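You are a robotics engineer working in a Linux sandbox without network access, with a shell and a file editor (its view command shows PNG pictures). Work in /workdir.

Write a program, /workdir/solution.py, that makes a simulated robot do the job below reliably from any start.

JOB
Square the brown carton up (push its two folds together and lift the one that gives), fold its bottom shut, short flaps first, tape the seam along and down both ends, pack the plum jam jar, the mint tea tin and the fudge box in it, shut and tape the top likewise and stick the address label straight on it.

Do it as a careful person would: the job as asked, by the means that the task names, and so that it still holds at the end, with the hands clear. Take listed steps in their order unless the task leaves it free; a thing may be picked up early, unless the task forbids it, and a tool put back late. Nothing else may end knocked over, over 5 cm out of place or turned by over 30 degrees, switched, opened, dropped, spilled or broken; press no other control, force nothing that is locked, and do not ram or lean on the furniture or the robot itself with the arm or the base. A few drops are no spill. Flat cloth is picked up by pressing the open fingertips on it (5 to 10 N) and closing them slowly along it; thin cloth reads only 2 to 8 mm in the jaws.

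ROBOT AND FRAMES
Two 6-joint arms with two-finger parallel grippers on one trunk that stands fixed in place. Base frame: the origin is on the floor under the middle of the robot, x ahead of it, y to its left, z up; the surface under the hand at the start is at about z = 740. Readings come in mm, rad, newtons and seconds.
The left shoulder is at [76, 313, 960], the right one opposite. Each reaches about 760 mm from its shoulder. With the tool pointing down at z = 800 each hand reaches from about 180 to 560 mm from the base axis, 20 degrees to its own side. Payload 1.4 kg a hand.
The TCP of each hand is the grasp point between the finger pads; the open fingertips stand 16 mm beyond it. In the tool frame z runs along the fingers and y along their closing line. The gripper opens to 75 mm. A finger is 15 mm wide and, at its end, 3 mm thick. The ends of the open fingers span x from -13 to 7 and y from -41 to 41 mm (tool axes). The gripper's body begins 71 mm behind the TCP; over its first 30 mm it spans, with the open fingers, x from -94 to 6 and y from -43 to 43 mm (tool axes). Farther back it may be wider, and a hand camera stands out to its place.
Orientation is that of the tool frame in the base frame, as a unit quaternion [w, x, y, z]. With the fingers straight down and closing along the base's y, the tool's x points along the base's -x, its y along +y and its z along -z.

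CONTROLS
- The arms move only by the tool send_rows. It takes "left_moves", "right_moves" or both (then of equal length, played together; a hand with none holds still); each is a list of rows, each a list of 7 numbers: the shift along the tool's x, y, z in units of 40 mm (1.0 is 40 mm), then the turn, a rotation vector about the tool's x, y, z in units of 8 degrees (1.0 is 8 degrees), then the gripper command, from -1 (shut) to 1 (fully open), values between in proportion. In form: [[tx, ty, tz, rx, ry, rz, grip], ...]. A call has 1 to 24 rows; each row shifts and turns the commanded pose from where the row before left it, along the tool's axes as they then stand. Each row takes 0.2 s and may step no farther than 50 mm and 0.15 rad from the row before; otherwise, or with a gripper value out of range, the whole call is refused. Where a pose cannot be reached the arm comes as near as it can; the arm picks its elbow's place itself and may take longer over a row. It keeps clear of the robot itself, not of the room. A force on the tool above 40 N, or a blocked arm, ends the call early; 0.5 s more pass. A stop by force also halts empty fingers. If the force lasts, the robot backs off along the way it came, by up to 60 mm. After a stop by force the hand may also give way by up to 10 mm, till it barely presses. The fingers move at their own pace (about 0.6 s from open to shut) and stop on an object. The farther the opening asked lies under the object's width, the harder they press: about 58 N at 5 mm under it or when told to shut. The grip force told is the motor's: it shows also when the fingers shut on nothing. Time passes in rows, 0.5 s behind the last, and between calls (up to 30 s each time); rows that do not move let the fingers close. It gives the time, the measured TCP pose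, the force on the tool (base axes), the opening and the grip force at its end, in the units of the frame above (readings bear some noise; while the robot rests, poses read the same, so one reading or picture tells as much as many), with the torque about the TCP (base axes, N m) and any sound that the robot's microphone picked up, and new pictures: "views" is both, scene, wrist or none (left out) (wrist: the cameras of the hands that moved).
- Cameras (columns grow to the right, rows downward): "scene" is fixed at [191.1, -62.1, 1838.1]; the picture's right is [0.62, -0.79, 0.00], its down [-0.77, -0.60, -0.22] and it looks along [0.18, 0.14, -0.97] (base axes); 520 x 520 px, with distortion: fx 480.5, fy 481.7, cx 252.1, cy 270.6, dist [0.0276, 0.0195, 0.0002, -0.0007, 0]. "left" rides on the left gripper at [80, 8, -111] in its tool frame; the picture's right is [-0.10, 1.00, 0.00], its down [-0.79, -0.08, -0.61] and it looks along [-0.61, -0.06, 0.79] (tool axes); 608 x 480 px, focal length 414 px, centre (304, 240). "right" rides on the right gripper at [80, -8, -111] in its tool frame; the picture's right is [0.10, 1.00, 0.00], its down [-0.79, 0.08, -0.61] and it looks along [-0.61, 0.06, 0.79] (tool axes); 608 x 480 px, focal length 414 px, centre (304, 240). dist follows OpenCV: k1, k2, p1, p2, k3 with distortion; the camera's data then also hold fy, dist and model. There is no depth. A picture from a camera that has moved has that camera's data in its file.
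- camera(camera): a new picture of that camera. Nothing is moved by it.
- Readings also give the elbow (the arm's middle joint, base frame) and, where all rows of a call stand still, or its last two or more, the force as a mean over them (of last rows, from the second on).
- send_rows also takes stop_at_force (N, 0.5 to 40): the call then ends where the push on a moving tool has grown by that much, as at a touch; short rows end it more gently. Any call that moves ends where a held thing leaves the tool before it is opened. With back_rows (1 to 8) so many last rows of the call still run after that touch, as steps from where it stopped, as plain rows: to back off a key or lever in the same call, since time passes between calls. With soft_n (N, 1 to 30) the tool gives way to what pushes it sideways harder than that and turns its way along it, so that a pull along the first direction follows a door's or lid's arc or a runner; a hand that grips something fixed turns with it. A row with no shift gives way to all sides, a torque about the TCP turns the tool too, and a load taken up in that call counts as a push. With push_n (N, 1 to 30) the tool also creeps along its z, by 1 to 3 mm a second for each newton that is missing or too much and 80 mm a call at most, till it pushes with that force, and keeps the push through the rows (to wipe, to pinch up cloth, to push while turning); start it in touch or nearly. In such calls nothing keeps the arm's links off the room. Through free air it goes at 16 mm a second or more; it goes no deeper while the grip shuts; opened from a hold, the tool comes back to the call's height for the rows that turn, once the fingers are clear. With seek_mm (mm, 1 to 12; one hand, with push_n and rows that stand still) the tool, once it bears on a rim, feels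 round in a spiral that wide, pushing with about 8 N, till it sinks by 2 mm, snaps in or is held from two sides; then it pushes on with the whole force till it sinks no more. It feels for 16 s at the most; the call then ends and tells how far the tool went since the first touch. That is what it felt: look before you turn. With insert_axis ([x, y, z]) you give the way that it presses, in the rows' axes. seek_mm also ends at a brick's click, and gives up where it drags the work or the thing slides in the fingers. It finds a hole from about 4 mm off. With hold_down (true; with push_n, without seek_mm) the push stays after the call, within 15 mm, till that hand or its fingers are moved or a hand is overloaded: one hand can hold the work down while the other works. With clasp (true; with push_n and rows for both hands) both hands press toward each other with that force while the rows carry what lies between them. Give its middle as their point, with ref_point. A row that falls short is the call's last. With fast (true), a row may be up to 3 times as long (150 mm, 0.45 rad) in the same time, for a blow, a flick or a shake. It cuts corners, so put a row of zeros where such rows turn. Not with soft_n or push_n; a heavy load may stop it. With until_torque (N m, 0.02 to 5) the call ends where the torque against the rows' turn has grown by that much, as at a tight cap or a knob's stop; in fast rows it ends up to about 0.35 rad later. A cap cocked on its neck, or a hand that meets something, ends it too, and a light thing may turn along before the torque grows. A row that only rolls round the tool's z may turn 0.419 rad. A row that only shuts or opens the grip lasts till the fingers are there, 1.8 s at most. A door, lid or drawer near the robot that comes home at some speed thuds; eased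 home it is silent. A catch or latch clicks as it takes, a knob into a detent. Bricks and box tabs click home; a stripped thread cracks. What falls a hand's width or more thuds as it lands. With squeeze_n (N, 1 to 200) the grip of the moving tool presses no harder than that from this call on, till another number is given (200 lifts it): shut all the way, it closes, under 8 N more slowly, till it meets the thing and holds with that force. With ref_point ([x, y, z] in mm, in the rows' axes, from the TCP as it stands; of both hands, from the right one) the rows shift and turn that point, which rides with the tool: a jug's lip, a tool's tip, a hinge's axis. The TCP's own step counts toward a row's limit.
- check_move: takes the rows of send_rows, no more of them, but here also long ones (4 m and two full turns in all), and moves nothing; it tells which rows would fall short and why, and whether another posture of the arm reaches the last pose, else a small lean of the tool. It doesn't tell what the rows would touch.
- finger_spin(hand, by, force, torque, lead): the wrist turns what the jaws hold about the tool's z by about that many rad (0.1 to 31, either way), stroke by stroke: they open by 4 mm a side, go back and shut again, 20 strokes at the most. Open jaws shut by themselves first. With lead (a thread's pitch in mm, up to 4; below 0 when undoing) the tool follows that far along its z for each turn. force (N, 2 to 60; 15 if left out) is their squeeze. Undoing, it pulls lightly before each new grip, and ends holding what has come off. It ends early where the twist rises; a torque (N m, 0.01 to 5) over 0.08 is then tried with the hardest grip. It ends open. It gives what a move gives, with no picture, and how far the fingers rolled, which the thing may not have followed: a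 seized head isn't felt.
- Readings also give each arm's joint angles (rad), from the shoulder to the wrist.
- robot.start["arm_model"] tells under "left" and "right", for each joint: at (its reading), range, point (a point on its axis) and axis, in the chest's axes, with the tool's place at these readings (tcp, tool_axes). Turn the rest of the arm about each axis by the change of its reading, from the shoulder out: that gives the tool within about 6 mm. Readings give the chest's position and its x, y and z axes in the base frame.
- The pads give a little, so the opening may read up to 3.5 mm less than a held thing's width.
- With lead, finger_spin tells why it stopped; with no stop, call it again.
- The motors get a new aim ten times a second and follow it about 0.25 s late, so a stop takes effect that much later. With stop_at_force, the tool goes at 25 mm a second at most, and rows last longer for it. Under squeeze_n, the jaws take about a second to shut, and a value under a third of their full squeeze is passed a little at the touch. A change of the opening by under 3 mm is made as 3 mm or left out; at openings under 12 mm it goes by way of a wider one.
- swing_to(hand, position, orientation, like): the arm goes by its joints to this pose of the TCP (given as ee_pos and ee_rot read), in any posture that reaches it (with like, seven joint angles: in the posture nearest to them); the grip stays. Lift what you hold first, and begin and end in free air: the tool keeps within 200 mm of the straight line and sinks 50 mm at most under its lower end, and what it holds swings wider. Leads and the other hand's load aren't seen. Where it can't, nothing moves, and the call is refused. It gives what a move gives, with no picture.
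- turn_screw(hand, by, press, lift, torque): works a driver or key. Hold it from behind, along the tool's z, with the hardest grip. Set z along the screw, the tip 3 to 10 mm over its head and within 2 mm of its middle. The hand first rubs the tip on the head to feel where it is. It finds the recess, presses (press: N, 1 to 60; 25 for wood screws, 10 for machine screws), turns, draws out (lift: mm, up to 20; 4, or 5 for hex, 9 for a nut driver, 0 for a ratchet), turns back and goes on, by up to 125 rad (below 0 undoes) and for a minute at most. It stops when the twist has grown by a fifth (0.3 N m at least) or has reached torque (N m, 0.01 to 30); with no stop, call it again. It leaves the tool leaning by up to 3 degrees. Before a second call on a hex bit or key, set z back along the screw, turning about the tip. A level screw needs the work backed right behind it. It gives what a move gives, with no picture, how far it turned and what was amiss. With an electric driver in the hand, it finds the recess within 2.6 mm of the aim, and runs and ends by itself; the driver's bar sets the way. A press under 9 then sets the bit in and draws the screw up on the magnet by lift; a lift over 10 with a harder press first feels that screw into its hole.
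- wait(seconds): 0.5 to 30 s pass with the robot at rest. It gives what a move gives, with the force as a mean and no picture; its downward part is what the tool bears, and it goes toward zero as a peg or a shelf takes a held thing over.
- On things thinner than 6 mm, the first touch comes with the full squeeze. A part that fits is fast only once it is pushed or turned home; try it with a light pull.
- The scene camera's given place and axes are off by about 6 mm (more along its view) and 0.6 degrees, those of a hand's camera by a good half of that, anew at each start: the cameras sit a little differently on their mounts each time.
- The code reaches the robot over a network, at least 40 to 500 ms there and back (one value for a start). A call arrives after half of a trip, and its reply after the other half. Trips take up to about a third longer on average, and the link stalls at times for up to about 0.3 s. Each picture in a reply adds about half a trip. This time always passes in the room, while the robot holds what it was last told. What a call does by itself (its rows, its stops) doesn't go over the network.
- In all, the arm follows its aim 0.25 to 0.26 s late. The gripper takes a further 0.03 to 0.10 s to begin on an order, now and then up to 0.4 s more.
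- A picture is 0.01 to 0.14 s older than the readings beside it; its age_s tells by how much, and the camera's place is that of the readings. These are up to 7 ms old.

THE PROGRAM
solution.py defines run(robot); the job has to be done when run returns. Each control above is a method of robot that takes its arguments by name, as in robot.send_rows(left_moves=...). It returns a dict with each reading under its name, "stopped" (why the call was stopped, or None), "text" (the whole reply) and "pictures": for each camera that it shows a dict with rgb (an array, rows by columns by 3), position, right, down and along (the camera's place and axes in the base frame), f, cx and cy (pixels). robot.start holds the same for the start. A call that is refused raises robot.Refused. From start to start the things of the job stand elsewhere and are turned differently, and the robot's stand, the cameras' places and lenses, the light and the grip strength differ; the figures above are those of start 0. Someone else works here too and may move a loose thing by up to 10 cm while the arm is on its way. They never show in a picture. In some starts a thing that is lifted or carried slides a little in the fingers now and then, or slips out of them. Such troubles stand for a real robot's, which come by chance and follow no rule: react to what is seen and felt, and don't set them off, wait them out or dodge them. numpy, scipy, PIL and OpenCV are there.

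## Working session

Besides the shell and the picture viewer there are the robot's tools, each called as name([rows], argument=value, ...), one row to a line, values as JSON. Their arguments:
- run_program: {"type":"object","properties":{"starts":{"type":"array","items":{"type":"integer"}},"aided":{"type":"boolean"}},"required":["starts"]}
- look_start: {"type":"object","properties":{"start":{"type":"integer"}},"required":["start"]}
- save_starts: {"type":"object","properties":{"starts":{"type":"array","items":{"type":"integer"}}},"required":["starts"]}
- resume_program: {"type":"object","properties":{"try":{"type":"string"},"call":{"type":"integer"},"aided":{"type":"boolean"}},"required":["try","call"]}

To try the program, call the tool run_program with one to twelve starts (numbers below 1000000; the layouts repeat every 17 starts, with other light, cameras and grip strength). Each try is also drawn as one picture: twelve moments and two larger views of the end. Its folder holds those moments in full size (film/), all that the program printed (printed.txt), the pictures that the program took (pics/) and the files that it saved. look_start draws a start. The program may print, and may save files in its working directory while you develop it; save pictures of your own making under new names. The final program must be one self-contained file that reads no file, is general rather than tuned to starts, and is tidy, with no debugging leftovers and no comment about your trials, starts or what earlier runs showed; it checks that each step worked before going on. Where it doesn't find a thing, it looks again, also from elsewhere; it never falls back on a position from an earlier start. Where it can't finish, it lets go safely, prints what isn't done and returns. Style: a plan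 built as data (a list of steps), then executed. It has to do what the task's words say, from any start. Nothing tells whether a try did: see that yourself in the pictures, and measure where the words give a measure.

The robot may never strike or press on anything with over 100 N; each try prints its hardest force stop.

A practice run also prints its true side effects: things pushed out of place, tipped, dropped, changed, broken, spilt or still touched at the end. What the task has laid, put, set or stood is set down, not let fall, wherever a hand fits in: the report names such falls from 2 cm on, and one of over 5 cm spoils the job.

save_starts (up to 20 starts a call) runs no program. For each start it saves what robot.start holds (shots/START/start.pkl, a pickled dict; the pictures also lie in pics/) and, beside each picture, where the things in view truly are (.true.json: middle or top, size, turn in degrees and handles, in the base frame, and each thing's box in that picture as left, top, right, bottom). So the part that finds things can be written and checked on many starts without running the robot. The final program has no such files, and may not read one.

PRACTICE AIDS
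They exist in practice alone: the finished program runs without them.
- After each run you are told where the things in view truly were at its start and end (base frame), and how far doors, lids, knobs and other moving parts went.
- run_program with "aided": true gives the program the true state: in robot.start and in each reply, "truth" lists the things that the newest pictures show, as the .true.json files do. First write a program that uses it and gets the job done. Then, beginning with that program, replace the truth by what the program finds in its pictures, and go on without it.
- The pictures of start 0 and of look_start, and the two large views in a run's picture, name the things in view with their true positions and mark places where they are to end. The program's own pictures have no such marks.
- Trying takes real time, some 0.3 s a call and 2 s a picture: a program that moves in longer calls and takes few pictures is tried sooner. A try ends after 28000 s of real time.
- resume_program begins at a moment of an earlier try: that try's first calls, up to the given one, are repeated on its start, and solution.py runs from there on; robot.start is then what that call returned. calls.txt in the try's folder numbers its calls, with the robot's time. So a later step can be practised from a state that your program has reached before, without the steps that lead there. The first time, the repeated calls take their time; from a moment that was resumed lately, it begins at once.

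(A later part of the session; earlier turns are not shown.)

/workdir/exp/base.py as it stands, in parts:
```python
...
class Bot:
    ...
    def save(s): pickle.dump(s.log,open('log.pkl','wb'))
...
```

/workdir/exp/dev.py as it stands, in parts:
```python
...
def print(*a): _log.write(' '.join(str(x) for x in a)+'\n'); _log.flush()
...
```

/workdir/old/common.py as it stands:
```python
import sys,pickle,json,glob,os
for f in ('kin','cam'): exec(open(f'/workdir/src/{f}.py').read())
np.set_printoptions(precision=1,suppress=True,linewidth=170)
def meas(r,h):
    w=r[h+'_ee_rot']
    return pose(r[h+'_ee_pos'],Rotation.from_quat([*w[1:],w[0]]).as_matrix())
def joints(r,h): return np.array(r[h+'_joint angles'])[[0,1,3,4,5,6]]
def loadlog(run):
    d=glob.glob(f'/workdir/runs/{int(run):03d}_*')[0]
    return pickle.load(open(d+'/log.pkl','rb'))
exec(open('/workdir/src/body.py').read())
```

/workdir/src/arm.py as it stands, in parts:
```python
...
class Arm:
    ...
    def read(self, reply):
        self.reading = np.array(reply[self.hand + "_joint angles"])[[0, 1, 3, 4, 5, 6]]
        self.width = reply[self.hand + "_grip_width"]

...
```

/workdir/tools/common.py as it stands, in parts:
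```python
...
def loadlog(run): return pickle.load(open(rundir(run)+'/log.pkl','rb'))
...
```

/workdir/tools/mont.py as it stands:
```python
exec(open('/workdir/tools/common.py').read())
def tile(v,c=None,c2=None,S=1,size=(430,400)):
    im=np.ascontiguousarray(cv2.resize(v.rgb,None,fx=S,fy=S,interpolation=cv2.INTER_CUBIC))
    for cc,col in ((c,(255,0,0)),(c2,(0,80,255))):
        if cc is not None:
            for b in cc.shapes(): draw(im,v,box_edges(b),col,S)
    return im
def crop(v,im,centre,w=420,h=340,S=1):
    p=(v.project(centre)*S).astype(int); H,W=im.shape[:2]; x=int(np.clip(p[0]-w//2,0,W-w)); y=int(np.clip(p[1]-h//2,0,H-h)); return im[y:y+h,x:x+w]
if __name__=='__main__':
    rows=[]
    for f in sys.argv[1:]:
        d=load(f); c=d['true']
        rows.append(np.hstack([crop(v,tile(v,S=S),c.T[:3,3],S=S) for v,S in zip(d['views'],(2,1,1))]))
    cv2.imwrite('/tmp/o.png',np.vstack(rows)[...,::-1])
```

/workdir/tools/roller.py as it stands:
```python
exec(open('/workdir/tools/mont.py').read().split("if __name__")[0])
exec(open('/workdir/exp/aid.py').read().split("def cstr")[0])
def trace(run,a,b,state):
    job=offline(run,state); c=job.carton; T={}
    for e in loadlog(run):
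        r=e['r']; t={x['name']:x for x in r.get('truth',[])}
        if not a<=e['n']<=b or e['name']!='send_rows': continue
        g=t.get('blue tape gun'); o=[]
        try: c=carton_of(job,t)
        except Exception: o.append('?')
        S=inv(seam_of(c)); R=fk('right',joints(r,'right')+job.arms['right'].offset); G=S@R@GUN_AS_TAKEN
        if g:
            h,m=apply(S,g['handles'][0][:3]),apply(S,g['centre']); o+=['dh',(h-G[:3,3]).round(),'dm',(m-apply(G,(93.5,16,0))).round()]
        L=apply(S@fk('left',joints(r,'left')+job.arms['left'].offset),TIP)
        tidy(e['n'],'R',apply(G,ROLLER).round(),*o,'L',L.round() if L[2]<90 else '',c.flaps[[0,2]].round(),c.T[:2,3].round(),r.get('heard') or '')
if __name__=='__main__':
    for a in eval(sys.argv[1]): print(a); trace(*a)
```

```bash
cd /workdir && for d in runs/099_* runs/098_* runs/097_*; do echo -n "${d#*runs/} "; awk '/^-- /{s=$2} /^ +[0-9]+ \[/{ if(s==9||s==10||s==11||s==23||s==24||s==25){ l=$0; sub(/^ +[0-9]+ /,"",l); sub(/\|.*/,"",l); sub(/ sh[0-9]+/,"",l); printf "%s:%s ", s, l } } END{print ""}' $d/out.txt | tr -s ' ' | sed 's/\[ /[/g; s/ 86[0-9]\]/]/g; s/ 79[0-9]\]/]/g' ; done | cut -c1-260
```

```text
099_start170 9:[438 -2] y-9 [-3 53 0 85] 10:[440 2] y-10 [-3 87 48 87] 11:[443 20] y-10 [36 85 47 86] 23:[446 43] y-14 [0 56 0 88] 24:[446 42] y-14 [-2 86 47 91] 25:[447 45] y-16 [40 86 48 90] 
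099_start171 9:[441 -5] y-12 [-2 53 0 87] 10:[439 -8] y-11 [-2 87 46 86] 11:[444 10] y-14 [38 86 45 104] 23:[433 92] y-5 [0 54 0 88] 24:[433 92] y-5 [49 87 -1 90] 25:[433 93] y-5 [48 89 43 96] 
099_start173 9:[451 25] y-10 [0 55 0 88] 10:[454 33] y-12 [-1 86 48 88] 11:[456 34] y-12 [47 86 47 94] 23:[440 70] y-13 [1 59 0 90] 24:[440 70] y-13 [-2 85 47 91] 25:[440 70] y-13 [40 89 48 90] 
099_start174 9:[400 27] y-15 [-1 39 0 86] 10:[397 28] y-14 [45 86 -1 87] 11:[397 7] y-16 [46 96 42 101] 23:[444 66] y-12 [1 53 0 92] 24:[445 69] y-12 [-4 87 47 103] 25:[447 73] y-15 [42 87 46 105] 
099_start176 9:[448 17] y-12 [0 57 -1 90] 10:[446 22] y-12 [47 85 0 90] 11:[448 2] y-12 [46 86 45 90] 23:[456 68] y-11 [2 59 0 91] 24:[457 68] y-12 [0 88 47 91] 25:[468 114] y-30 [28 89 46 91] 25:[468 114] y-30 [43 89 47 91] 
099_start177 9:[482 49] y1 [-3 58 -3 84] 10:[482 56] y0 [45 83 -1 105] 11:[485 35] y0 [45 84 41 105] 23:[470 41] y-14 [0 56 4 88] 24:[471 41] y-14 [48 89 4 92] 25:[470 40] y-14 [48 90 51 93] 
099_start178 9:[442 24] y-10 [-1 56 0 85] 10:[438 27] y-10 [46 84 0 88] 11:[437 8] y-9 [46 86 40 93] 23:[452 72] y-12 [1 55 0 90] 24:[452 72] y-12 [49 88 0 90] 25:[453 70] y-11 [49 89 38 90] 
099_start179 9:[442 45] y-11 [-2 54 -3 88] 10:[441 48] y-11 [44 83 -3 90] 11:[445 19] y-9 [44 84 40 93] 23:[444 68] y-14 [-1 54 5 91] 24:[445 68] y-14 [-3 88 46 93] 25:[471 115] y-35 [11 89 45 93] 25:[471 115] y-36 [40 91 47 93] 
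099_start180 9:[433 2] y-24 [-2 53 0 87] 10:[428 -10] y-22 [-2 87 48 87] 11:[432 -3] y-22 [41 87 47 87] 23:[475 67] y-19 [2 55 0 89] 24:[476 68] y-19 [48 87 0 90] 25:[476 69] y-19 [47 87 43 90] 
099_start182 9:[443 20] y-11 [-2 51 0 85] 10:[442 23] y-12 [-1 87 47 96] 11:[442 24] y-12 [46 85 46 99] 23:[523 50] y-18 [0 37 1 85] 24:[524 53] y-18 [-1 86 49 89] 25:[525 56] y-20 [35 86 48 90] 25:[459 10] y17 [47 87 58 93] 
099_start184 9:[454 -11] y-13 [-1 58 -1 87] 10:[452 -19] y-13 [-1 87 48 89] 11:[461 1] y-16 [41 86 47 88] 23:[424 20] y-18 [1 56 0 91] 24:[424 20] y-18 [49 89 0 91] 25:[421 -38] y12 [47 86 29 91] 25:[420 -37] y12 [47 86 49 90] 
099_start185 9:[429 49] y-12 [-2 54 0 87] 10:[429 50] y-12 [-2 87 46 87] 11:[429 50] y-12 [46 86 46 87] 
098_start153 9:[428 1] y-9 [-2 55 0 96] 10:[429 2] y-10 [0 87 48 96] 11:[429 5] y-10 [47 86 46 98] 23:[465 23] y-22 [0 57 -1 88] 24:[466 25] y-21 [-2 84 48 90] 25:[466 25] y-22 [35 85 50 90] 
098_start154 9:[437 21] y-12 [-2 55 0 82] 10:[437 22] y-12 [-2 84 46 84] 11:[437 24] y-13 [45 84 45 85] 23:[440 70] y-9 [-1 56 1 90] 24:[440 68] y-9 [50 88 0 90] 25:[444 26] y10 [49 90 29 91] 25:[444 26] y10 [49 90 42 90] 
098_start155 9:[454 16] y-14 [-2 54 0 86] 10:[452 18] y-14 [-2 86 47 87] 11:[456 32] y-16 [41 84 45 87] 23:[456 69] y-14 [0 57 0 89] 24:[456 69] y-14 [51 90 0 91] 25:[456 69] y-14 [51 91 46 95] 
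098_start156 9:[445 17] y-11 [0 54 -3 86] 10:[443 22] y-11 [46 84 -3 94] 11:[446 -2] y-12 [47 87 45 96] 23:[442 68] y-12 [2 59 -1 88] 24:[442 68] y-12 [49 88 -1 90] 25:[442 21] y12 [48 87 29 87] 25:[442 21] y13 [48 86 50 87] 
098_start158 9:[434 -0] y-9 [-1 53 -1 90] 10:[434 3] y-9 [0 87 47 97] 11:[434 4] y-9 [48 86 47 98] 23:[464 68] y-15 [0 56 0 92] 24:[465 68] y-15 [48 89 0 92] 25:[467 59] y-12 [48 90 38 92] 
098_start159 9:[453 17] y-13 [-1 54 0 94] 10:[448 10] y-12 [-2 88 47 93] 11:[448 14] y-13 [46 86 45 92] 23:[449 18] y-19 [0 56 0 89] 24:[449 18] y-18 [48 88 0 89] 25:[453 -2] y-11 [48 87 38 94] 
098_start160 
098_start162 9:[441 41] y-14 [-2 55 0 89] 10:[442 32] y-13 [-2 86 48 89] 11:[445 46] y-13 [41 91 47 88] 23:[444 68] y-15 [0 54 0 91] 24:[444 68] y-15 [-1 84 46 91] 25:[447 75] y-16 [45 87 48 90] 
098_start165 
098_start167 
098_start168 9:[438 49] y-12 [0 55 0 86] 10:[437 53] y-12 [45 87 0 90] 11:[434 35] y-12 [45 86 41 89] 23:[435 94] y-7 [0 56 -1 92] 24:[435 93] y-7 [0 86 44 91] 25:[435 94] y-7 [39 86 44 92] 
098_start169 9:[449 12] y-12 [-2 53 0 85] 10:[448 14] y-12 [-1 86 46 85] 11:[454 30] y-13 [41 86 46 86] 23:[457 41] y-14 [1 39 0 90] 24:[457 41] y-14 [48 89 0 90] 25:[455 -10] y13 [46 88 29 90] 25:[455 -10] y13 [48 87 48 89] 
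097_start136 
097_start137 
097_start138 9:[440 1] y-10 [0 53 -1 90] 10:[439 4] y-9 [46 83 -1 91] 11:[441 -18] y-10 [46 84 44 90] 
097_start140 9:[436 20] y-14 [0 53 0 87] 10:[436 22] y-14 [0 86 47 94] 11:[440 32] y-15 [39 86 45 105] 23:[446 67] y-13 [2 53 0 89] 24:[448 67] y-13 [0 89 46 91] 25:[449 72] y-15 [43 89 46 92] 
097_start141 
097_start143 
097_start144 9:[445 47] y-10 [-3 56 1 90] 10:[444 48] y-11 [-3 86 48 91] 11:[447 62] y-11 [38 86 48 99] 23:[445 66] y-12 [0 33 0 91] 23:[445 66] y-12 [1 57 0 91] 24:[446 66] y-12 [-1 87 47 91] 25:[446 66] y-12 [40 86 47 97] 
097_start146 9:[437 15] y-17 [-1 53 0 89] 10:[431 2] y-15 [-2 84 48 96] 11:[436 15] y-17 [40 84 47 88] 23:[441 43] y-18 [-3 55 7 88] 24:[441 43] y-19 [-3 55 9 89] 24:[442 43] y-19 [-3 71 12 89] 24:[442 43] y-19 [-3 88 45 93] 25:[443 48] y-21 [43 90 45 93] 
097_start148 
097_start150 
097_start151 
097_start152 9:[439 20] y-10 [-1 53 0 86] 10:[440 23] y-10 [-1 86 48 90] 11:[441 37] y-12 [39 89 46 88] 
```

```bash
cd /workdir && awk '/^-- 24/,/^-- 26/' runs/099_start184/out.txt | head -20; a=$(grep 'mark 25' runs/099_start184/out.txt | awk '{print $5}'); b=$(grep 'mark 26' runs/099_start184/out.txt | awk '{print $5}'); awk -v a=$a -v b=$b '$1>a && $1<=b' runs/099_start184/trace.txt | head -20; cat src/kin.py | sed -n '150,227p'
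```

```text
-- 24 fold the top's first long flap
     578 [424 20 795] y-18 sh90 [49 89 0 91]
== mark 25 call 578 t 1343.4 real 2389
-- 25 fold the top's second long flap
     594 [421 -38 795] y12 sh90 [47 86 29 91]
-- 25 fold the top's second long flap
     610 [420 -37 795] y12 sh90 [47 86 49 90]
== mark 26 call 610 t 1414.8 real 2485
-- 26 bring the top within the tape gun's reach
579 travel:707 t1350 r [ 296.3 -350.5 1088.4] F[-0.3 0.2 0.9] w0
580 travel:707 t1354 l [457.4 116.8 962.1] F[-0.8 -0.8 1.5] w0
581 press_flap:1699 t1356 l [460.1 112.8 949.8] F[-0.1 -0.4 0.4] w0
582 press_flap:1699 t1357 l [459. 113.1 937.7] F[-0.2 -0.4 0.6] w0
583 press_flap:1699 t1358 l [457.8 112.6 927.7] F[-0.5 0.2 0.3] w0
584 press_flap:1708 t1363 l [436.9 61.8 900.4] F[ 0.8 0.2 -8.9] w0
585 press_flap:1717 t1366 l [424.1 71.3 850.8] F[ 0.9 -3.1 -10.3] w0
586 fold_flap:1725 t1370 l [448.5 87.4 965.4] F[ 0.4 -0. -0.7] w0
587 travel:707 t1374 l [ 313.9 346.2 1079.7] F[ 0.9 -0.1 -0.6] w0
591 travel:707 t1378 l [ 324.6 129.7 1010.1] F[-0.4 -0.3 0.4] w75
593 travel:707 t1381 r [ 296.9 -188.9 1007.6] F[-0.2 -0.2 2.1] w74
595 travel:707 t1387 r [ 298. -349. 1089.] F[-1.8 -0.2 2. ] w0
596 travel:707 t1390 l [424.6 9.9 955.4] F[ 0. 0. -0.6] w30
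597 press_flap:1699 t1391 l [425.4 8. 941.2] F[ 0.2 -0.1 -0.7] w30
598 press_flap:1699 t1393 l [426. 7.5 930.9] F[ 0.1 0. -0.4] w30
599 press_flap:1699 t1394 l [426.6 8.2 922.3] F[-0. 0. -0.1] w30
600 press_flap:1708 t1396 l [425.2 -3.5 902.5] F[ 0.4 0.8 -3.8] w30
601 press_flap:1717 t1400 l [428.4 -24.4 848.2] F[ 0.5 0.5 -10. ] w30
602 fold_flap:1725 t1404 l [425.7 22. 964.1] F[ 0.2 -0.3 0.1] w30
603 travel:707 t1408 l [ 313.3 344.8 1079.7] F[ 1.3 0.2 -1.2] w0
def nearest(options, wish, scale=1.0):
    return options[np.argsort(norm((options - wish) * scale), kind="stable")]


# ---------------------------------------------------------------- arm model (joints in rad)

SIDE = {"left": -1.0, "right": 1.0}
LOW = vec(-2.583, -1.536, 0.035, -1.536, 0.035, -2.059)
HIGH = vec(3.019, 2.059, 3.054, 1.536, 3.107, 2.059)
STIFFNESS = vec(80, 80, 80, 10, 10, 10)
UPPER, FORE, FORE_UP, WRIST, REACH, CRANK = 264.0, 245.0, 60.0, 74.0, 166.3, 44.0
TOOL_AT_ZERO = np.column_stack([-Z, Y, X])
BASE_SHIFT = {hand: np.zeros(3) for hand in HANDS}  # set by the calibration


def arm_base(hand):
    return vec(60.0, -300.0 * SIDE[hand], 960.0) + BASE_SHIFT[hand]


def chain(hand, q):
    """Tool pose, a point on each joint's axis, and each axis."""
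    s, q = SIDE[hand], np.moveaxis(q, -1, 0)
    R1 = about(2, s * q[0])
    shoulder = arm_base(hand) + R1 @ (20.0 * X)
    elbow = shoulder + R1 @ about(1, q[1]) @ (UPPER * Z)
    pitch = q[1] + q[2] - np.pi / 2
    wrist = elbow + R1 @ about(1, pitch) @ vec(FORE, 0, FORE_UP)
    R4 = R1 @ about(1, pitch + q[3])
    centre = wrist + R4 @ (WRIST * X)
    R = R4 @ about(2, -s * (q[4] - np.pi / 2)) @ about(0, s * q[5]) @ TOOL_AT_ZERO
    across = R1[..., 1]
    points = np.stack([0 * centre + arm_base(hand), shoulder, elbow, wrist, centre, centre], -2)
    axes = np.stack([s * R1[..., 2], across, across, across, -s * R4[..., 2], s * R[..., 2]], -2)
    return pose(centre + R @ vec(CRANK, 0, REACH), R), points, axes


def fk(hand, q):
    return chain(hand, q)[0]


def ik(hand, T):
    """Joint angles of the elbow-up posture; beyond reach the elbow comes out straight."""
    s, R = SIDE[hand], T[..., :3, :3]
    w = T[..., :3, 3] - R @ vec(CRANK, 0, REACH) - arm_base(hand)
    a = np.arctan2(w[..., 1], w[..., 0])
    M = about(2, -a) @ R @ TOOL_AT_ZERO.T
    pitch = np.arctan2(-M[..., 2, 0], M[..., 0, 0])
    pitch = pitch + 2 * np.pi * (pitch < -np.pi / 2)
    r = norm(w[..., :2]) - 20.0 - WRIST * np.cos(pitch)
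    h = w[..., 2] + WRIST * np.sin(pitch)
    d, fore = np.hypot(r, h), np.hypot(FORE, FORE_UP)
    q2 = np.arctan2(r, h) - np.arccos(np.clip((UPPER**2 + d * d - fore**2) / (2 * UPPER * d), -1, 1))
    q3 = np.arccos(np.clip((d * d - UPPER**2 - fore**2) / (2 * UPPER * fore), -1, 1)) + np.arctan2(FORE_UP, FORE)
    return np.stack([s * a, q2, q3, pitch - q2 - q3 + np.pi / 2,
                     np.pi / 2 - s * np.arcsin(np.clip(M[..., 1, 0], -1, 1)),
                     s * np.arctan2(-M[..., 1, 2], M[..., 1, 1])], -1)


def margin(q):
    """How far the joints stand inside their ranges and the arm's stretch."""
    return np.minimum(np.minimum(q - LOW, HIGH - q).min(-1), q[..., 2] - 0.45)


def torques(hand, q, force, point):
    _, p, a = chain(hand, q)
    lever = (np.asarray(point)[..., None, :] - p) / 1000.0
    return np.sum(a * np.cross(lever, np.asarray(force)[..., None, :]), -1)


def give(hand, T, direction):
    """By how many mm the fingertips yield to a newton."""
    return 1000 * np.sum(torques(hand, ik(hand, T), direction, T[..., :3, 3]) ** 2 / STIFFNESS, -1)


def loaded(hand, T, force, point=(-3.0, 0.0, 16.0)):
    """The aim with which the soft arm stands at T while it exerts force at a point of the tool."""
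    q = ik(hand, T)
    return fk(hand, q + torques(hand, q, force, T[..., :3, :3] @ point + T[..., :3, 3]) / STIFFNESS)
```

```bash
cd /workdir && awk '/^-- 26/,0' runs/099_start182/out.txt | cut -c1-130 | head -50; python3 tools/roller.py "[('99_182',636,661,'27')]"
```

```text
-- 26 bring the top within the tape gun's reach
     608 [457 67 796] y-13 sh90 [35 86 47 90] | err 5 0° sh0 fl[0 0 1 4]
== mark 27 call 608 t 1317.9 real 2272
-- 27 tape the top
     gun [0. 0. 0.] err [ 4.6 -1.7 -4. ]
  NOTE 658 heard: rip, snap
trouble as I tape the top: the strip did not run in one piece
     667 [457 62 796] y-11 sh91 [90 86 90 90] | err 4 0° sh1 fl[54 0 38 3]
     tape does not show
     672 [456 63 796] y-11 sh91 [35 86 48 91] | err 5 0° sh1 fl[ 0 0 -2 4]
-- 27 tape the top
     gun [  8.5  -0.1 -10. ] err [-1.  -3.2 -3.4]
  NOTE 707 heard: rip, snap
trouble as I tape the top: the strip did not run in one piece
     715 [457 58 796] y-9 sh91 [90 86 90 91] | err 4 0° sh1 fl[54 0 38 4]
     tape does not show
     720 [457 58 796] y-9 sh91 [36 87 62 91] | err 4 0° sh0 fl[ 0 0 10 4]
-- 27 tape the top
     gun [  9.    0.  -10.1] err [-1.1 -4.4 -6.7]
trouble as I tape the top: the strip did not run in one piece
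     763 [460 10 796] y16 sh91 [89 87 89 91] | err 4 0° sh0 fl[57 0 38 4]
     tape does not show
     768 [459 10 796] y17 sh90 [33 87 58 92] | err 4 1° sh-0 fl[1 0 7 5]
-- 25 fold the top's second long flap
     781 [459 10 796] y17 sh90 [47 87 58 93] | err 5 1° sh0 fl[1 0 7 6]
== mark 26 call 781 t 1715.0 real 3090
-- 26 bring the top within the tape gun's reach
trouble as I bring the top within the tape gun's reach: no room or reach for the hands
-- 26 bring the top within the tape gun's reach
trouble as I bring the top within the tape gun's reach: no room or reach for the hands
-- 26 bring the top within the tape gun's reach
trouble as I bring the top within the tape gun's reach: no room or reach for the hands
-- 26 bring the top within the tape gun's reach
trouble as I bring the top within the tape gun's reach: no room or reach for the hands
-- 26 bring the top within the tape gun's reach
trouble as I bring the top within the tape gun's reach: no room or reach for the hands
GAVE UP no room or reach for the hands
  NOTE 789 right hand out of reach, approached as far as the arm can: row 1 (row 1: the arm can't take that pose from this posture
     799 see_near gun True [ 393.2 -482.4   39.9] err [4.2 4.6 0.9]
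LEFT OFF bring the top within the tape gun's reach no room or reach for the hands
('99_182', 636, 661, '27')
636 R [-160 1 -39] dh [1 3 -6] dm [0 -0 -6] L [82 -0 86] [35 45] [459 66] 
637 R [-160 1 -39] dh [1 3 -6] dm [0 -0 -6] L [82 -0 72] [35 45] [459 66] 
638 R [-159 3 -40] dh [2 3 -5] dm [1 -0 -5] L [111 -18 -5] [35 90] [459 62] 
639 R [-154 4 -43] dh [1 3 -6] dm [0 0 -6] L [111 -18 -5] [35 90] [459 62] 
640 R [-152 3 -40] dh [1 2 -6] dm [1 0 -7] L [111 -18 -5] [35 90] [459 62] 
641 R [-146 2 -42] dh [0 4 -6] dm [0 1 -5] L [111 -18 -5] [35 90] [459 62] 
642 R [-146 2 -43] dh [0 4 -5] dm [0 1 -5] L [112 -18 -5] [35 90] [459 62] 
643 R [-119 5 -10] dh [-0 3 -5] dm [-3 0 -4] L [111 -19 -4] [35 90] [459 62] 
644 R [-136 2 5] dh [3 0 -4] dm [2 -3 -4] L [111 -18 -4] [35 90] [459 62] 
645 R [-136 2 5] dh [3 0 -4] dm [2 -3 -4] L [113 -20 -6] [35 90] [459 62] 
646 R [-65 3 12] dh [1 3 -3] dm [-1 -1 -2] L [113 -20 -6] [35 90] [459 62] 
647 R [-49 2 12] dh [1 3 -3] dm [-0 -0 -2] L [113 -20 -6] [35 90] [459 62] 
648 R [-47 2 12] dh [0 3 -3] dm [-1 1 -2] L [110 -17 46] [35 90] [459 62] 
649 R [-47 2 12] dh [0 3 -2] dm [-1 -1 -1] L [35 90] [459 62] 
650 R [25 -2 12] dh [1 3 -3] dm [-2 -1 -1] L [35 90] [459 62] 
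651 R [76 -3 10] dh [-1 4 -3] dm [-2 0 -0] L [35 90] [459 62] 
652 R [76 -2 11] dh [-1 4 -3] dm [-2 -1 -1] L [-78 -2 54] [35 90] [459 62] 
653 R [75 -2 11] dh [0 4 -3] dm [-2 -1 -1] L [-76 -3 7] [35 90] [459 62] 
654 R [76 -3 11] dh [0 4 -3] dm [-1 -0 -1] L [-71 -6 -1] [35 90] [459 62] 
655 R [136 -8 -10] dh [2 4 -6] dm [1 -1 -5] L [-71 -6 -1] [35 90] [459 62] 
656 R [121 -3 -13] dh [5 3 -4] dm [4 -2 -4] L [-71 -6 -1] [35 90] [459 62] 
657 R [122 -5 -45] dh [5 2 -5] dm [4 -3 -4] L [-71 -5 -1] [35 90] [459 62] 
658 R [139 -13 -43] dh [1 4 -5] dm [1 -0 -5] L [-71 -6 -0] [35 90] [459 62] rip, snap
659 R [144 -15 -40] dh [1 4 -7] dm [1 -0 -6] L [-71 -6 -0] [35 90] [459 62] 
660 R [145 -15 -40] dh [2 4 -7] dm [1 0 -6] L [-77 -6 48] [35 60] [459 62] 
661 R [145 -14 -41] dh [2 3 -6] dm [1 -0 -6] L [35 60] [459 62] 
```

```bash
cd /workdir && cat > /tmp/a.py <<'E'
exec(open('/workdir/tools/common.py').read())
L=loadlog('99_182')
for e in L:
    if e['n'] in (643,646,651,657,658,660):
        r=e['r']; print(e['n'],r['right_contact_force'],r.get('heard'),[ (x['name'][13:],x.get('now')) for x in r.get('truth',[]) if 'flap' in x['name']], [x['name'] for x in r.get('truth',[]) if 'carton' not in x['name']])
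        g=[x for x in r['truth'] if 'gun' in x['name']]; print('   ',g and {k:v for k,v in g[0].items() if k!='box'})
E
python3 /tmp/a.py | cut -c1-420; grep -n 'mark 2[78]' runs/099_start180/out.txt; awk '$1>=636 && $1<=660' runs/099_start182/trace.txt | cut -c1-90
```

```text
643 [1.7, -1.4, -6.0] None [('left top flap', 90.0), ('front top flap', 90.3), ('back top flap', 35.1), ('back bottom flap', 90.0), ('right top flap', 90.0), ('right bottom flap', 89.7)] ['mint tea tin', 'fudge box', 'address label', 'blue tape gun', 'label feeder', 'gift tray']
    {'name': 'blue tape gun', 'centre': [600.0, 30.0, 981.0], 'size': [307.0, 125.0, 58.0], 'yaw': -3.0, 'tilt': 92, 'foot_top_z': [817.0, 1145.0], 'handles': [[564.0, 35.0, 1069.0]]}
646 [6.1, 2.5, 2.6] None [('left top flap', 90.0), ('front top flap', 90.3), ('back top flap', 35.1), ('back bottom flap', 90.0), ('right top flap', 90.0), ('right bottom flap', 89.7)] ['mint tea tin', 'fudge box', 'address label', 'blue tape gun', 'gift tray', 'label feeder']
    {'name': 'blue tape gun', 'centre': [549.0, 44.0, 1004.0], 'size': [307.0, 125.0, 58.0], 'yaw': 0.0, 'tilt': 92, 'foot_top_z': [842.0, 1167.0], 'handles': [[516.0, 48.0, 1093.0]]}
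651 [1.0, -0.2, 2.4] None [('left top flap', 90.0), ('back top flap', 35.1), ('front top flap', 90.3), ('right top flap', 90.0), ('back bottom flap', 90.0), ('right bottom flap', 89.7)] ['mint tea tin', 'fudge box', 'address label', 'blue tape gun']
    {'name': 'blue tape gun', 'centre': [320.0, 96.0, 989.0], 'size': [307.0, 125.0, 58.0], 'yaw': -11.0, 'tilt': 91, 'foot_top_z': [839.0, 1139.0], 'handles': [[241.0, 112.0, 1039.0]]}
657 [-6.0, 1.5, 0.0] None [('right top flap', 90.0), ('front top flap', 90.3), ('back top flap', 35.1), ('right bottom flap', 89.7), ('left top flap', 90.0), ('back bottom flap', 90.0)] ['mint tea tin', 'fudge box', 'address label', 'blue tape gun', 'label feeder', 'gift tray']
    {'name': 'blue tape gun', 'centre': [249.0, 116.0, 916.0], 'size': [307.0, 125.0, 58.0], 'yaw': -10.0, 'tilt': 91, 'foot_top_z': [779.0, 1054.0], 'handles': [[163.0, 132.0, 954.0]]}
658 [1.8, -0.4, -5.5] rip, snap [('right top flap', 90.0), ('front top flap', 90.3), ('back top flap', 35.1), ('right bottom flap', 89.7), ('left top flap', 90.0), ('back bottom flap', 90.0)] ['mint tea tin', 'fudge box', 'address label', 'blue tape gun', 'label feeder', 'gift tray']
    {'name': 'blue tape gun', 'centre': [295.0, 106.0, 945.0], 'size': [307.0, 125.0, 58.0], 'yaw': -7.0, 'tilt': 93, 'foot_top_z': [779.0, 1110.0], 'handles': [[234.0, 115.0, 1017.0]]}
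660 [1.4, 3.3, -5.0] None [('right top flap', 87.7), ('front top flap', 60.2), ('back top flap', 35.1), ('left top flap', 87.8), ('right bottom flap', 89.7), ('back bottom flap', 90.0)] ['mint tea tin', 'fudge box', 'address label', 'blue tape gun', 'label feeder', 'gift tray']
    {'name': 'blue tape gun', 'centre': [289.0, 108.0, 946.0], 'size': [307.0, 125.0, 58.0], 'yaw': -7.0, 'tilt': 93, 'foot_top_z': [781.0, 1111.0], 'handles': [[228.0, 117.0, 1018.0]]}
97:== mark 28 call 661 t 1655.2 real 2799
636 tape_seam:1872 t1374 l [372.6 86. 926.9] F[ 0.4 -0.1 -0.4] w72
637 tape_seam:1872 t1375 l [372.2 85.8 913.6] F[-0. 0. 0.] w72
638 tape_seam:1873 t1380 l [346.2 102.4 837.1] F[ 4.3 -1.5 -16.1] w30
639 tape_seam:1874 t1381 r [ 609.2 55.5 1000.7] F[-0.1 0.1 0.3] w22
640 tape_seam:1874 t1382 r [ 605.6 57. 1003.8] F[-0.2 -0.1 0. ] w22
641 tape_seam:1874 t1383 r [ 600.8 59.4 1001.9] F[-0.4 -0.7 0.3] w22
642 brace:1869 t1384 l [345.5 103.2 837.1] F[ 3. -0.8 -14.1] w30
643 roll:1865 t1389 r [ 577. 60.5 1033.7] F[-7.4 -0.8 -2. ] w22
644 roll:1865 t1392 r [ 585.9 59. 1048.9] F[ 0.5 1.4 -0.8] w22
645 brace:1869 t1393 l [344.2 104.7 836.1] F[ 0.1 -0.3 -14.1] w30
646 roll:1865 t1398 r [ 529. 72.9 1055.8] F[ 0.5 1.8 -6.9] w22
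647 roll:1865 t1400 r [ 511.5 77.5 1055.8] F[ 0.1 1.5 -6.1] w22
648 tape_seam:1880 t1403 l [346.9 101.6 888.3] F[ 0.4 -0.2 -1.1] w30
649 travel:707 t1405 l [ 303.7 337.9 1081.5] F[-0.3 -0.4 0.6] w0
650 roll:1865 t1411 r [ 363.4 112.4 1038.2] F[-3.5 -2.6 -4.9] w22
651 roll:1865 t1414 r [ 275.3 132.2 1013.7] F[-2.3 0.2 -5.7] w22
652 travel:707 t1418 l [529.4 55.3 897.4] F[-0.2 -0.2 -0.5] w0
653 tape_seam:1886 t1420 l [528.3 55.8 850.4] F[-0.1 -0.2 -0. ] w0
654 brace:1869 t1423 l [523.7 60.3 842.9] F[ -2. 0.2 -11.6] w0
655 roll:1865 t1428 r [193.9 153.1 971.4] F[-1.4 -1.8 0.3] w22
656 roll:1865 t1430 r [206.9 147.3 967.3] F[ 5.6 -0.4 -0.2] w22
657 roll:1865 t1433 r [206.8 148.9 936. ] F[ 5.3 -0.7 -0.6] w22
658 roll:1865 t1438 r [261.8 137.8 987.6] F[-0.8 -1.2 0. ] w22
659 roll:1865 t1439 r [256.9 140. 990.3] F[-0.8 -1.1 -0. ] w22
660 tape_seam:1891 t1442 l [529.2 59.1 891.8] F[ 0. -0.5 -0.1] w0
```

```bash
cd /workdir && ls shots/11/pics shots/13/pics; python3 -c "
from PIL import Image
import glob
a=[Image.open(glob.glob(f'shots/{s}/pics/*scene.png')[0]).convert('RGB').resize((700,700),Image.LANCZOS) for s in (11,13)]
o=Image.new('RGB',(1400,700)); o.paste(a[0],(0,0)); o.paste(a[1],(700,0)); o.save('/tmp/o.png')"; cat src/square.py
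```

```text
shots/11/pics:
000_left.json
000_left.png
000_left.true.json
000_right.json
000_right.png
000_right.true.json
000_scene.json
000_scene.png
000_scene.true.json

shots/13/pics:
000_left.json
000_left.png
000_left.true.json
000_right.json
000_right.png
000_right.true.json
000_scene.json
000_scene.png
000_scene.true.json

# ---------------------------------------------------------------- squaring the carton

TABLE_FRICTION = 0.55
FLAP_END = HALF_DEPTH[0] + FLAP
LOOSE, LOOSENED, PAST_SQUARE, FULLY_BENT = 8.0, 44.0, 104.0, 135.0
BUT_CARTON = dict(but=("arm", "carton"), touching=("table",))


def lying(place, shear):
    return Carton(lying_pose(place, shear), shear)


def along_short_wall(shear, radius=SHORT, out=BOARD):
    """A point on the short wall that rises, in the frame of the wall that lies on the table."""
    return vec(0, -LONG / 2 - radius * cos(shear) - out * sin(shear), TABLE + BOARD + radius * sin(shear) - out * cos(shear))


def to_far_fold(shear):
    return unit(vec(0, LONG + SHORT * cos(shear), -SHORT * sin(shear)))


def drag(way):
    return 5 * (1.1 * TABLE_FRICTION * unit(way[2] - way[1] + 1e-6) - Z)


def plan_slide(job, carton, goal):
    start, end, paths = flat(*carton.base()), flat(*goal), {}
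    for share in (0.25, 0.5, 0.75):
        job.need_room(lying(carton.base() * (1 - share) + goal * share, 2).shapes(), 0, 0.3)
    job.worth -= norm((goal - carton.base()) / (400, 400, 80))
    top = TABLE + 2 * BOARD + SHORT * sin(carton.shear) * vec(0.2, 1)
    for hand, y, z in zip(HANDS, (80, -150), top):
        spots = np.array([[apply(F, (x, y, z + up)) for F, up in ((start, 50), (start, 0), (end, 0), (end, 50))]
                          for x in (0, 45, 95)])
        options = touch_at(spots[:, None], Z, ATTITUDES[:, None]).reshape(-1, 4, 4, 4)
        other = body("left", ik("left", paths["left"]), 0).reshape(-1, 4) if paths else None
        paths[hand] = job.best(hand, options, 0, np.add.outer((0, 0.2, 0.5), LEAN / 60).ravel(), other=other, push=drag(spots[0]),
                               but=("carton",) if paths else ("arm", "carton"), touching=("table",))
    return paths


def slide(job, goal):
    """Press on the flat carton with both hands and draw it to the goal."""
    paths = plan_slide(job, job.carton, goal)
    job.reach({h: P[0] for h, P in paths.items()}, 0)
    job.move(step=8, hold=1, **{h: [P[1], loaded(h, P[1], -5 * Z), *loaded(h, P[1:3], drag(P[:, :3, 3]))] for h, P in paths.items()})
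    job.move(step=12, **{h: [loaded(h, P[2], -3 * Z), P[2], P[3]] for h, P in paths.items()})
    job.expect(lying(goal, 2))


def feel_beside(job, outward, **poses):
    """Set the fingertips on the table beside the carton; one that lands on the carton is set down farther out."""
    job.reach({h: shifted(T, 40 * Z) for h, T in poses.items()}, 0)
    landed = job.feel_down(**poses)
    high = {h: apply(T, TOE)[2] > TABLE + 8.5 for h, T in landed.items()}
    if any(high.values()):
        job.move(step=8, **{h: shifted(T, 20 * Z) for h, T in landed.items()})
        landed = job.feel_down(**{h: shifted(T, 8 * high[h] * outward[h]) for h, T in poses.items()})
    return landed.values()


def plan_loosening(job, carton):
    F = flat(*carton.base())
    slant, lean, side = grid((17, 22, 27, 32), range(0, 61, 10), (1, -1))
    pin = apply(F, (-FLAP_END - 9, -15, TABLE + 3))
    options = shifted(toes(pin, F[:3, 0], slant, lean, side)[:, None], np.outer((0, -12), F[:3, 0]))
    left, _ = job.best("left", options, 0, abs(slant - 27) / 20 + abs(lean - 15) / 100, want=12, push=-11 * Z, **BUT_CARTON)
    along, slant, lean, side = grid((-34, -20), (21, 28, 35, 42), range(0, 61, 10), (1, -1))
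    folds = apply(F, vec(0, -LONG / 2 - SHORT - 10, TABLE + 3) + np.outer(along, X))
    right, = job.best("right", toes(folds, F[:3, 1], slant, lean, side)[:, None], 0,
                      abs(slant - 42) / 30 + abs(lean - 10) / 60 + abs(along + 20) / 100, want=12, **BUT_CARTON)
    job.need_table(pin, folds[0])
    return dict(left=left, right=right)


def loosen(job):
    """Dead flat, the folds only lock when pushed: hold the lower flap by its bare rim and raise the free fold."""
    ahead, across = flat(*job.carton.base())[:3, :2].T
    left, right = feel_beside(job, dict(left=-ahead, right=-across), **plan_loosening(job, job.carton))
    job.move(step=6, left=[shifted(left, 6 * Z), shifted(left, 6 * Z - 12 * ahead)], right=[shifted(right, 2 * Z)] * 2)
    job.ease(left=shifted(left, 6 * Z + 3 * ahead))
    job.move(step=3, hold=1, left=shifted(left, 6 * Z + 15 * ahead))
    pin = pose(job.arms["left"].pose[:3, 3] - 3 * Z + 3 * ahead, left[:3, :3])
    job.move(step=4, hold=1, left=[pin, loaded("left", pin, ahead - 11 * Z, TOE)])
    pinned = 0.3 < (apply(job.arms["left"].pose, TOE) - apply(left, TOE))[2] < 6.5
    right = shifted(right, 1.5 * Z + 9 * across)
    turn = flat(0, 0, bearing(ahead))[:3, :3]

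    def lifted(shear):
        push = min(2 + shear / 6, 6) * turn @ to_far_fold(shear)
        way = turn @ (along_short_wall(shear) - along_short_wall(2))
        return loaded("right", shifted(right, way), push + Z, TOE), loaded("left", pin, ahead - 11 * Z - push * vec(0.5, 0.5, 0), TOE)

    if pinned:
        job.move(step=3, right=right)
        arc = [lifted(s) for s in np.linspace(2, LOOSENED, 8)]
        job.move(step=6, hold=3, right=[a[0] for a in arc], left=[a[1] for a in arc])
        job.move(step=10, right=[a[0] for a in arc[:1:-1]], left=[a[1] for a in arc[:1:-1]])
    job.move(step=10, left=[pin, shifted(pin, 6 * Z - 15 * ahead), shifted(pin, 50 * Z - 25 * ahead)],
             right=[shifted(right, 20 * Z - 5 * across), shifted(right, 25 * Z - 10 * across), shifted(right, 60 * Z - 10 * across)])
    if not pinned:
        raise Failed("the fingertip missed the lower flap's rim")
    job.expect(lying(job.carton.base(), 14))


def plan_bending(job, carton, shear):
    """The right hand's way with the free fold as the carton is bent to that shear, and the shears on it."""
    F = flat(*carton.base())
    shears = np.linspace(carton.shear, shear, int(shear - carton.shear) // 7 + 2)
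    for s in shears[::-5]:
        job.need_room(lying(carton.base(), s).shapes(), -5, 5 / len(shears))
    spots = [along_short_wall(s) + vec(-15, -3, -12) if s < 90 else along_short_wall(s, SHORT - 12, BOARD + 3) - 15 * X
             for s in shears]
    spots = apply(F, [spots[0] - 10 * Y] + spots)
    spots[:, 2] = np.maximum(spots[:, 2], TABLE + 6)
    slant, lean, side = grid((2, 8, 14, 20), range(0, 61, 10), (1, -1))
    options = np.stack([toes(p, F[:3, 1], slant, lean, side) for p in spots], 1)
    return job.best("right", options, 0, abs(slant - 14) / 20 + abs(lean - 10) / 100, want=12, **BUT_CARTON), shears


def bend(job, left, press, right, shears, seconds):
    """While the left hand holds at the end of its way, the right one pushes the free fold along its arc, and lets it back."""
    turn = rz(job.carton.base()[2])
    job.reach(dict(right=shifted(right[0], 45 * Z)), 0)
    job.ease(right=right[0])
    dips = np.interp(shears, (0, 90, FULLY_BENT), (-4, 27, 65))
    sizes = np.interp(shears, (shears[0], shears[0] + 25, 100, 125, FULLY_BENT), (2, 6.5, 5.5, 6, 10))
    pushes = [size * turn @ vec(0, cos(dip), -sin(dip)) for size, dip in zip(sizes, dips)]
    job.move(step=7, hold=1, right=[loaded("right", shifted(T, 4 * turn @ Y), f, TOE) for T, f in zip(right[1:], pushes)],
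             left=[loaded("left", left[-1], -press * Z - f * vec(0.6, 0.6, 0), TOE) for f in pushes])
    job.call("wait", seconds=seconds)
    back = right[1:][shears > shears[-1] - 62][::-1]
    job.move(step=8, right=[*back, shifted(back[-1], 45 * Z - 15 * turn @ Y)])
    job.move(step=10, left=left[::-1])


def plan_pushing(job, carton):
    F = flat(*carton.base())
    stop = apply(F, (-15, LONG / 2 + 8, TABLE + 3))
    job.need_table(stop)
    slant, lean, side = grid((22, 30, 38, 46), range(0, 61, 10), (1, -1))
    left, = job.best("left", toes(stop, -F[:3, 1], slant, lean, side)[:, None], 0, abs(slant - 42) / 25 + lean / 100,
                     want=12, push=-9 * Z, **BUT_CARTON)
    return left, *plan_bending(job, carton, PAST_SQUARE)


def push_folds(job):
    """One hand stops a fold; the other pushes the opposite fold towards it and lifts it till the carton is square."""
    left, *way = plan_pushing(job, job.carton)
    left, = feel_beside(job, dict(left=rz(job.carton.base()[2]) @ Y), left=left)
    job.move(step=8, left=loaded("left", left, -9 * Z, TOE))
    bend(job, [left @ pose(-70 * Z), shifted(left @ pose(-15 * Z), 5 * Z), left], 9, *way, 3)
    job.expect(lying(job.carton.base(), 52))


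def plan_setting(job, carton):
    place = carton.base()
    run_up, depth, across, k = grid((44, 16), (14, 26, 40), (-15, 15, 42), np.flatnonzero(LEAN >= 20))
    R = ATTITUDES[k.astype(int)]
    spots = apply(flat(*place), np.c_[depth - FLAP_END, across, 0 * k + TABLE + BOARD])
    touch = touch_at(spots, Z, R)
    options = shifted(touch[:, None] @ pose(np.outer(run_up, (1, 0.5, 0, 0))[..., None] * -Z), np.outer((12, 12, 12, 0), Z))
    now, square, bent = (lying(place, s).shapes(but=(0, 4)) for s in (carton.shear, 92, FULLY_BENT))
    cost = (44 - run_up) / 20 + (40 - depth) / 40 + abs(across - 10) / 100 + LEAN[k.astype(int)] / 80
    left = job.best("left", options, 0, cost, want=18, avoid=[now + square] * 3 + [now + bent], push=-14 * Z, **BUT_CARTON)
    return left, *plan_bending(job, carton, FULLY_BENT)


def set_square(job):
    """The creases spring back, so hold the carton down from inside and bend it well past square."""
    left, *way = plan_setting(job, job.carton)
    job.reach(dict(left=left[0]), 0)
    job.ease(left=left[1])
    job.move(step=8, left=[*left[2:], loaded("left", left[-1], -13 * Z)])
    bend(job, left, 13, *way, 15)
    job.expect(lying(job.carton.base(), 90))
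```

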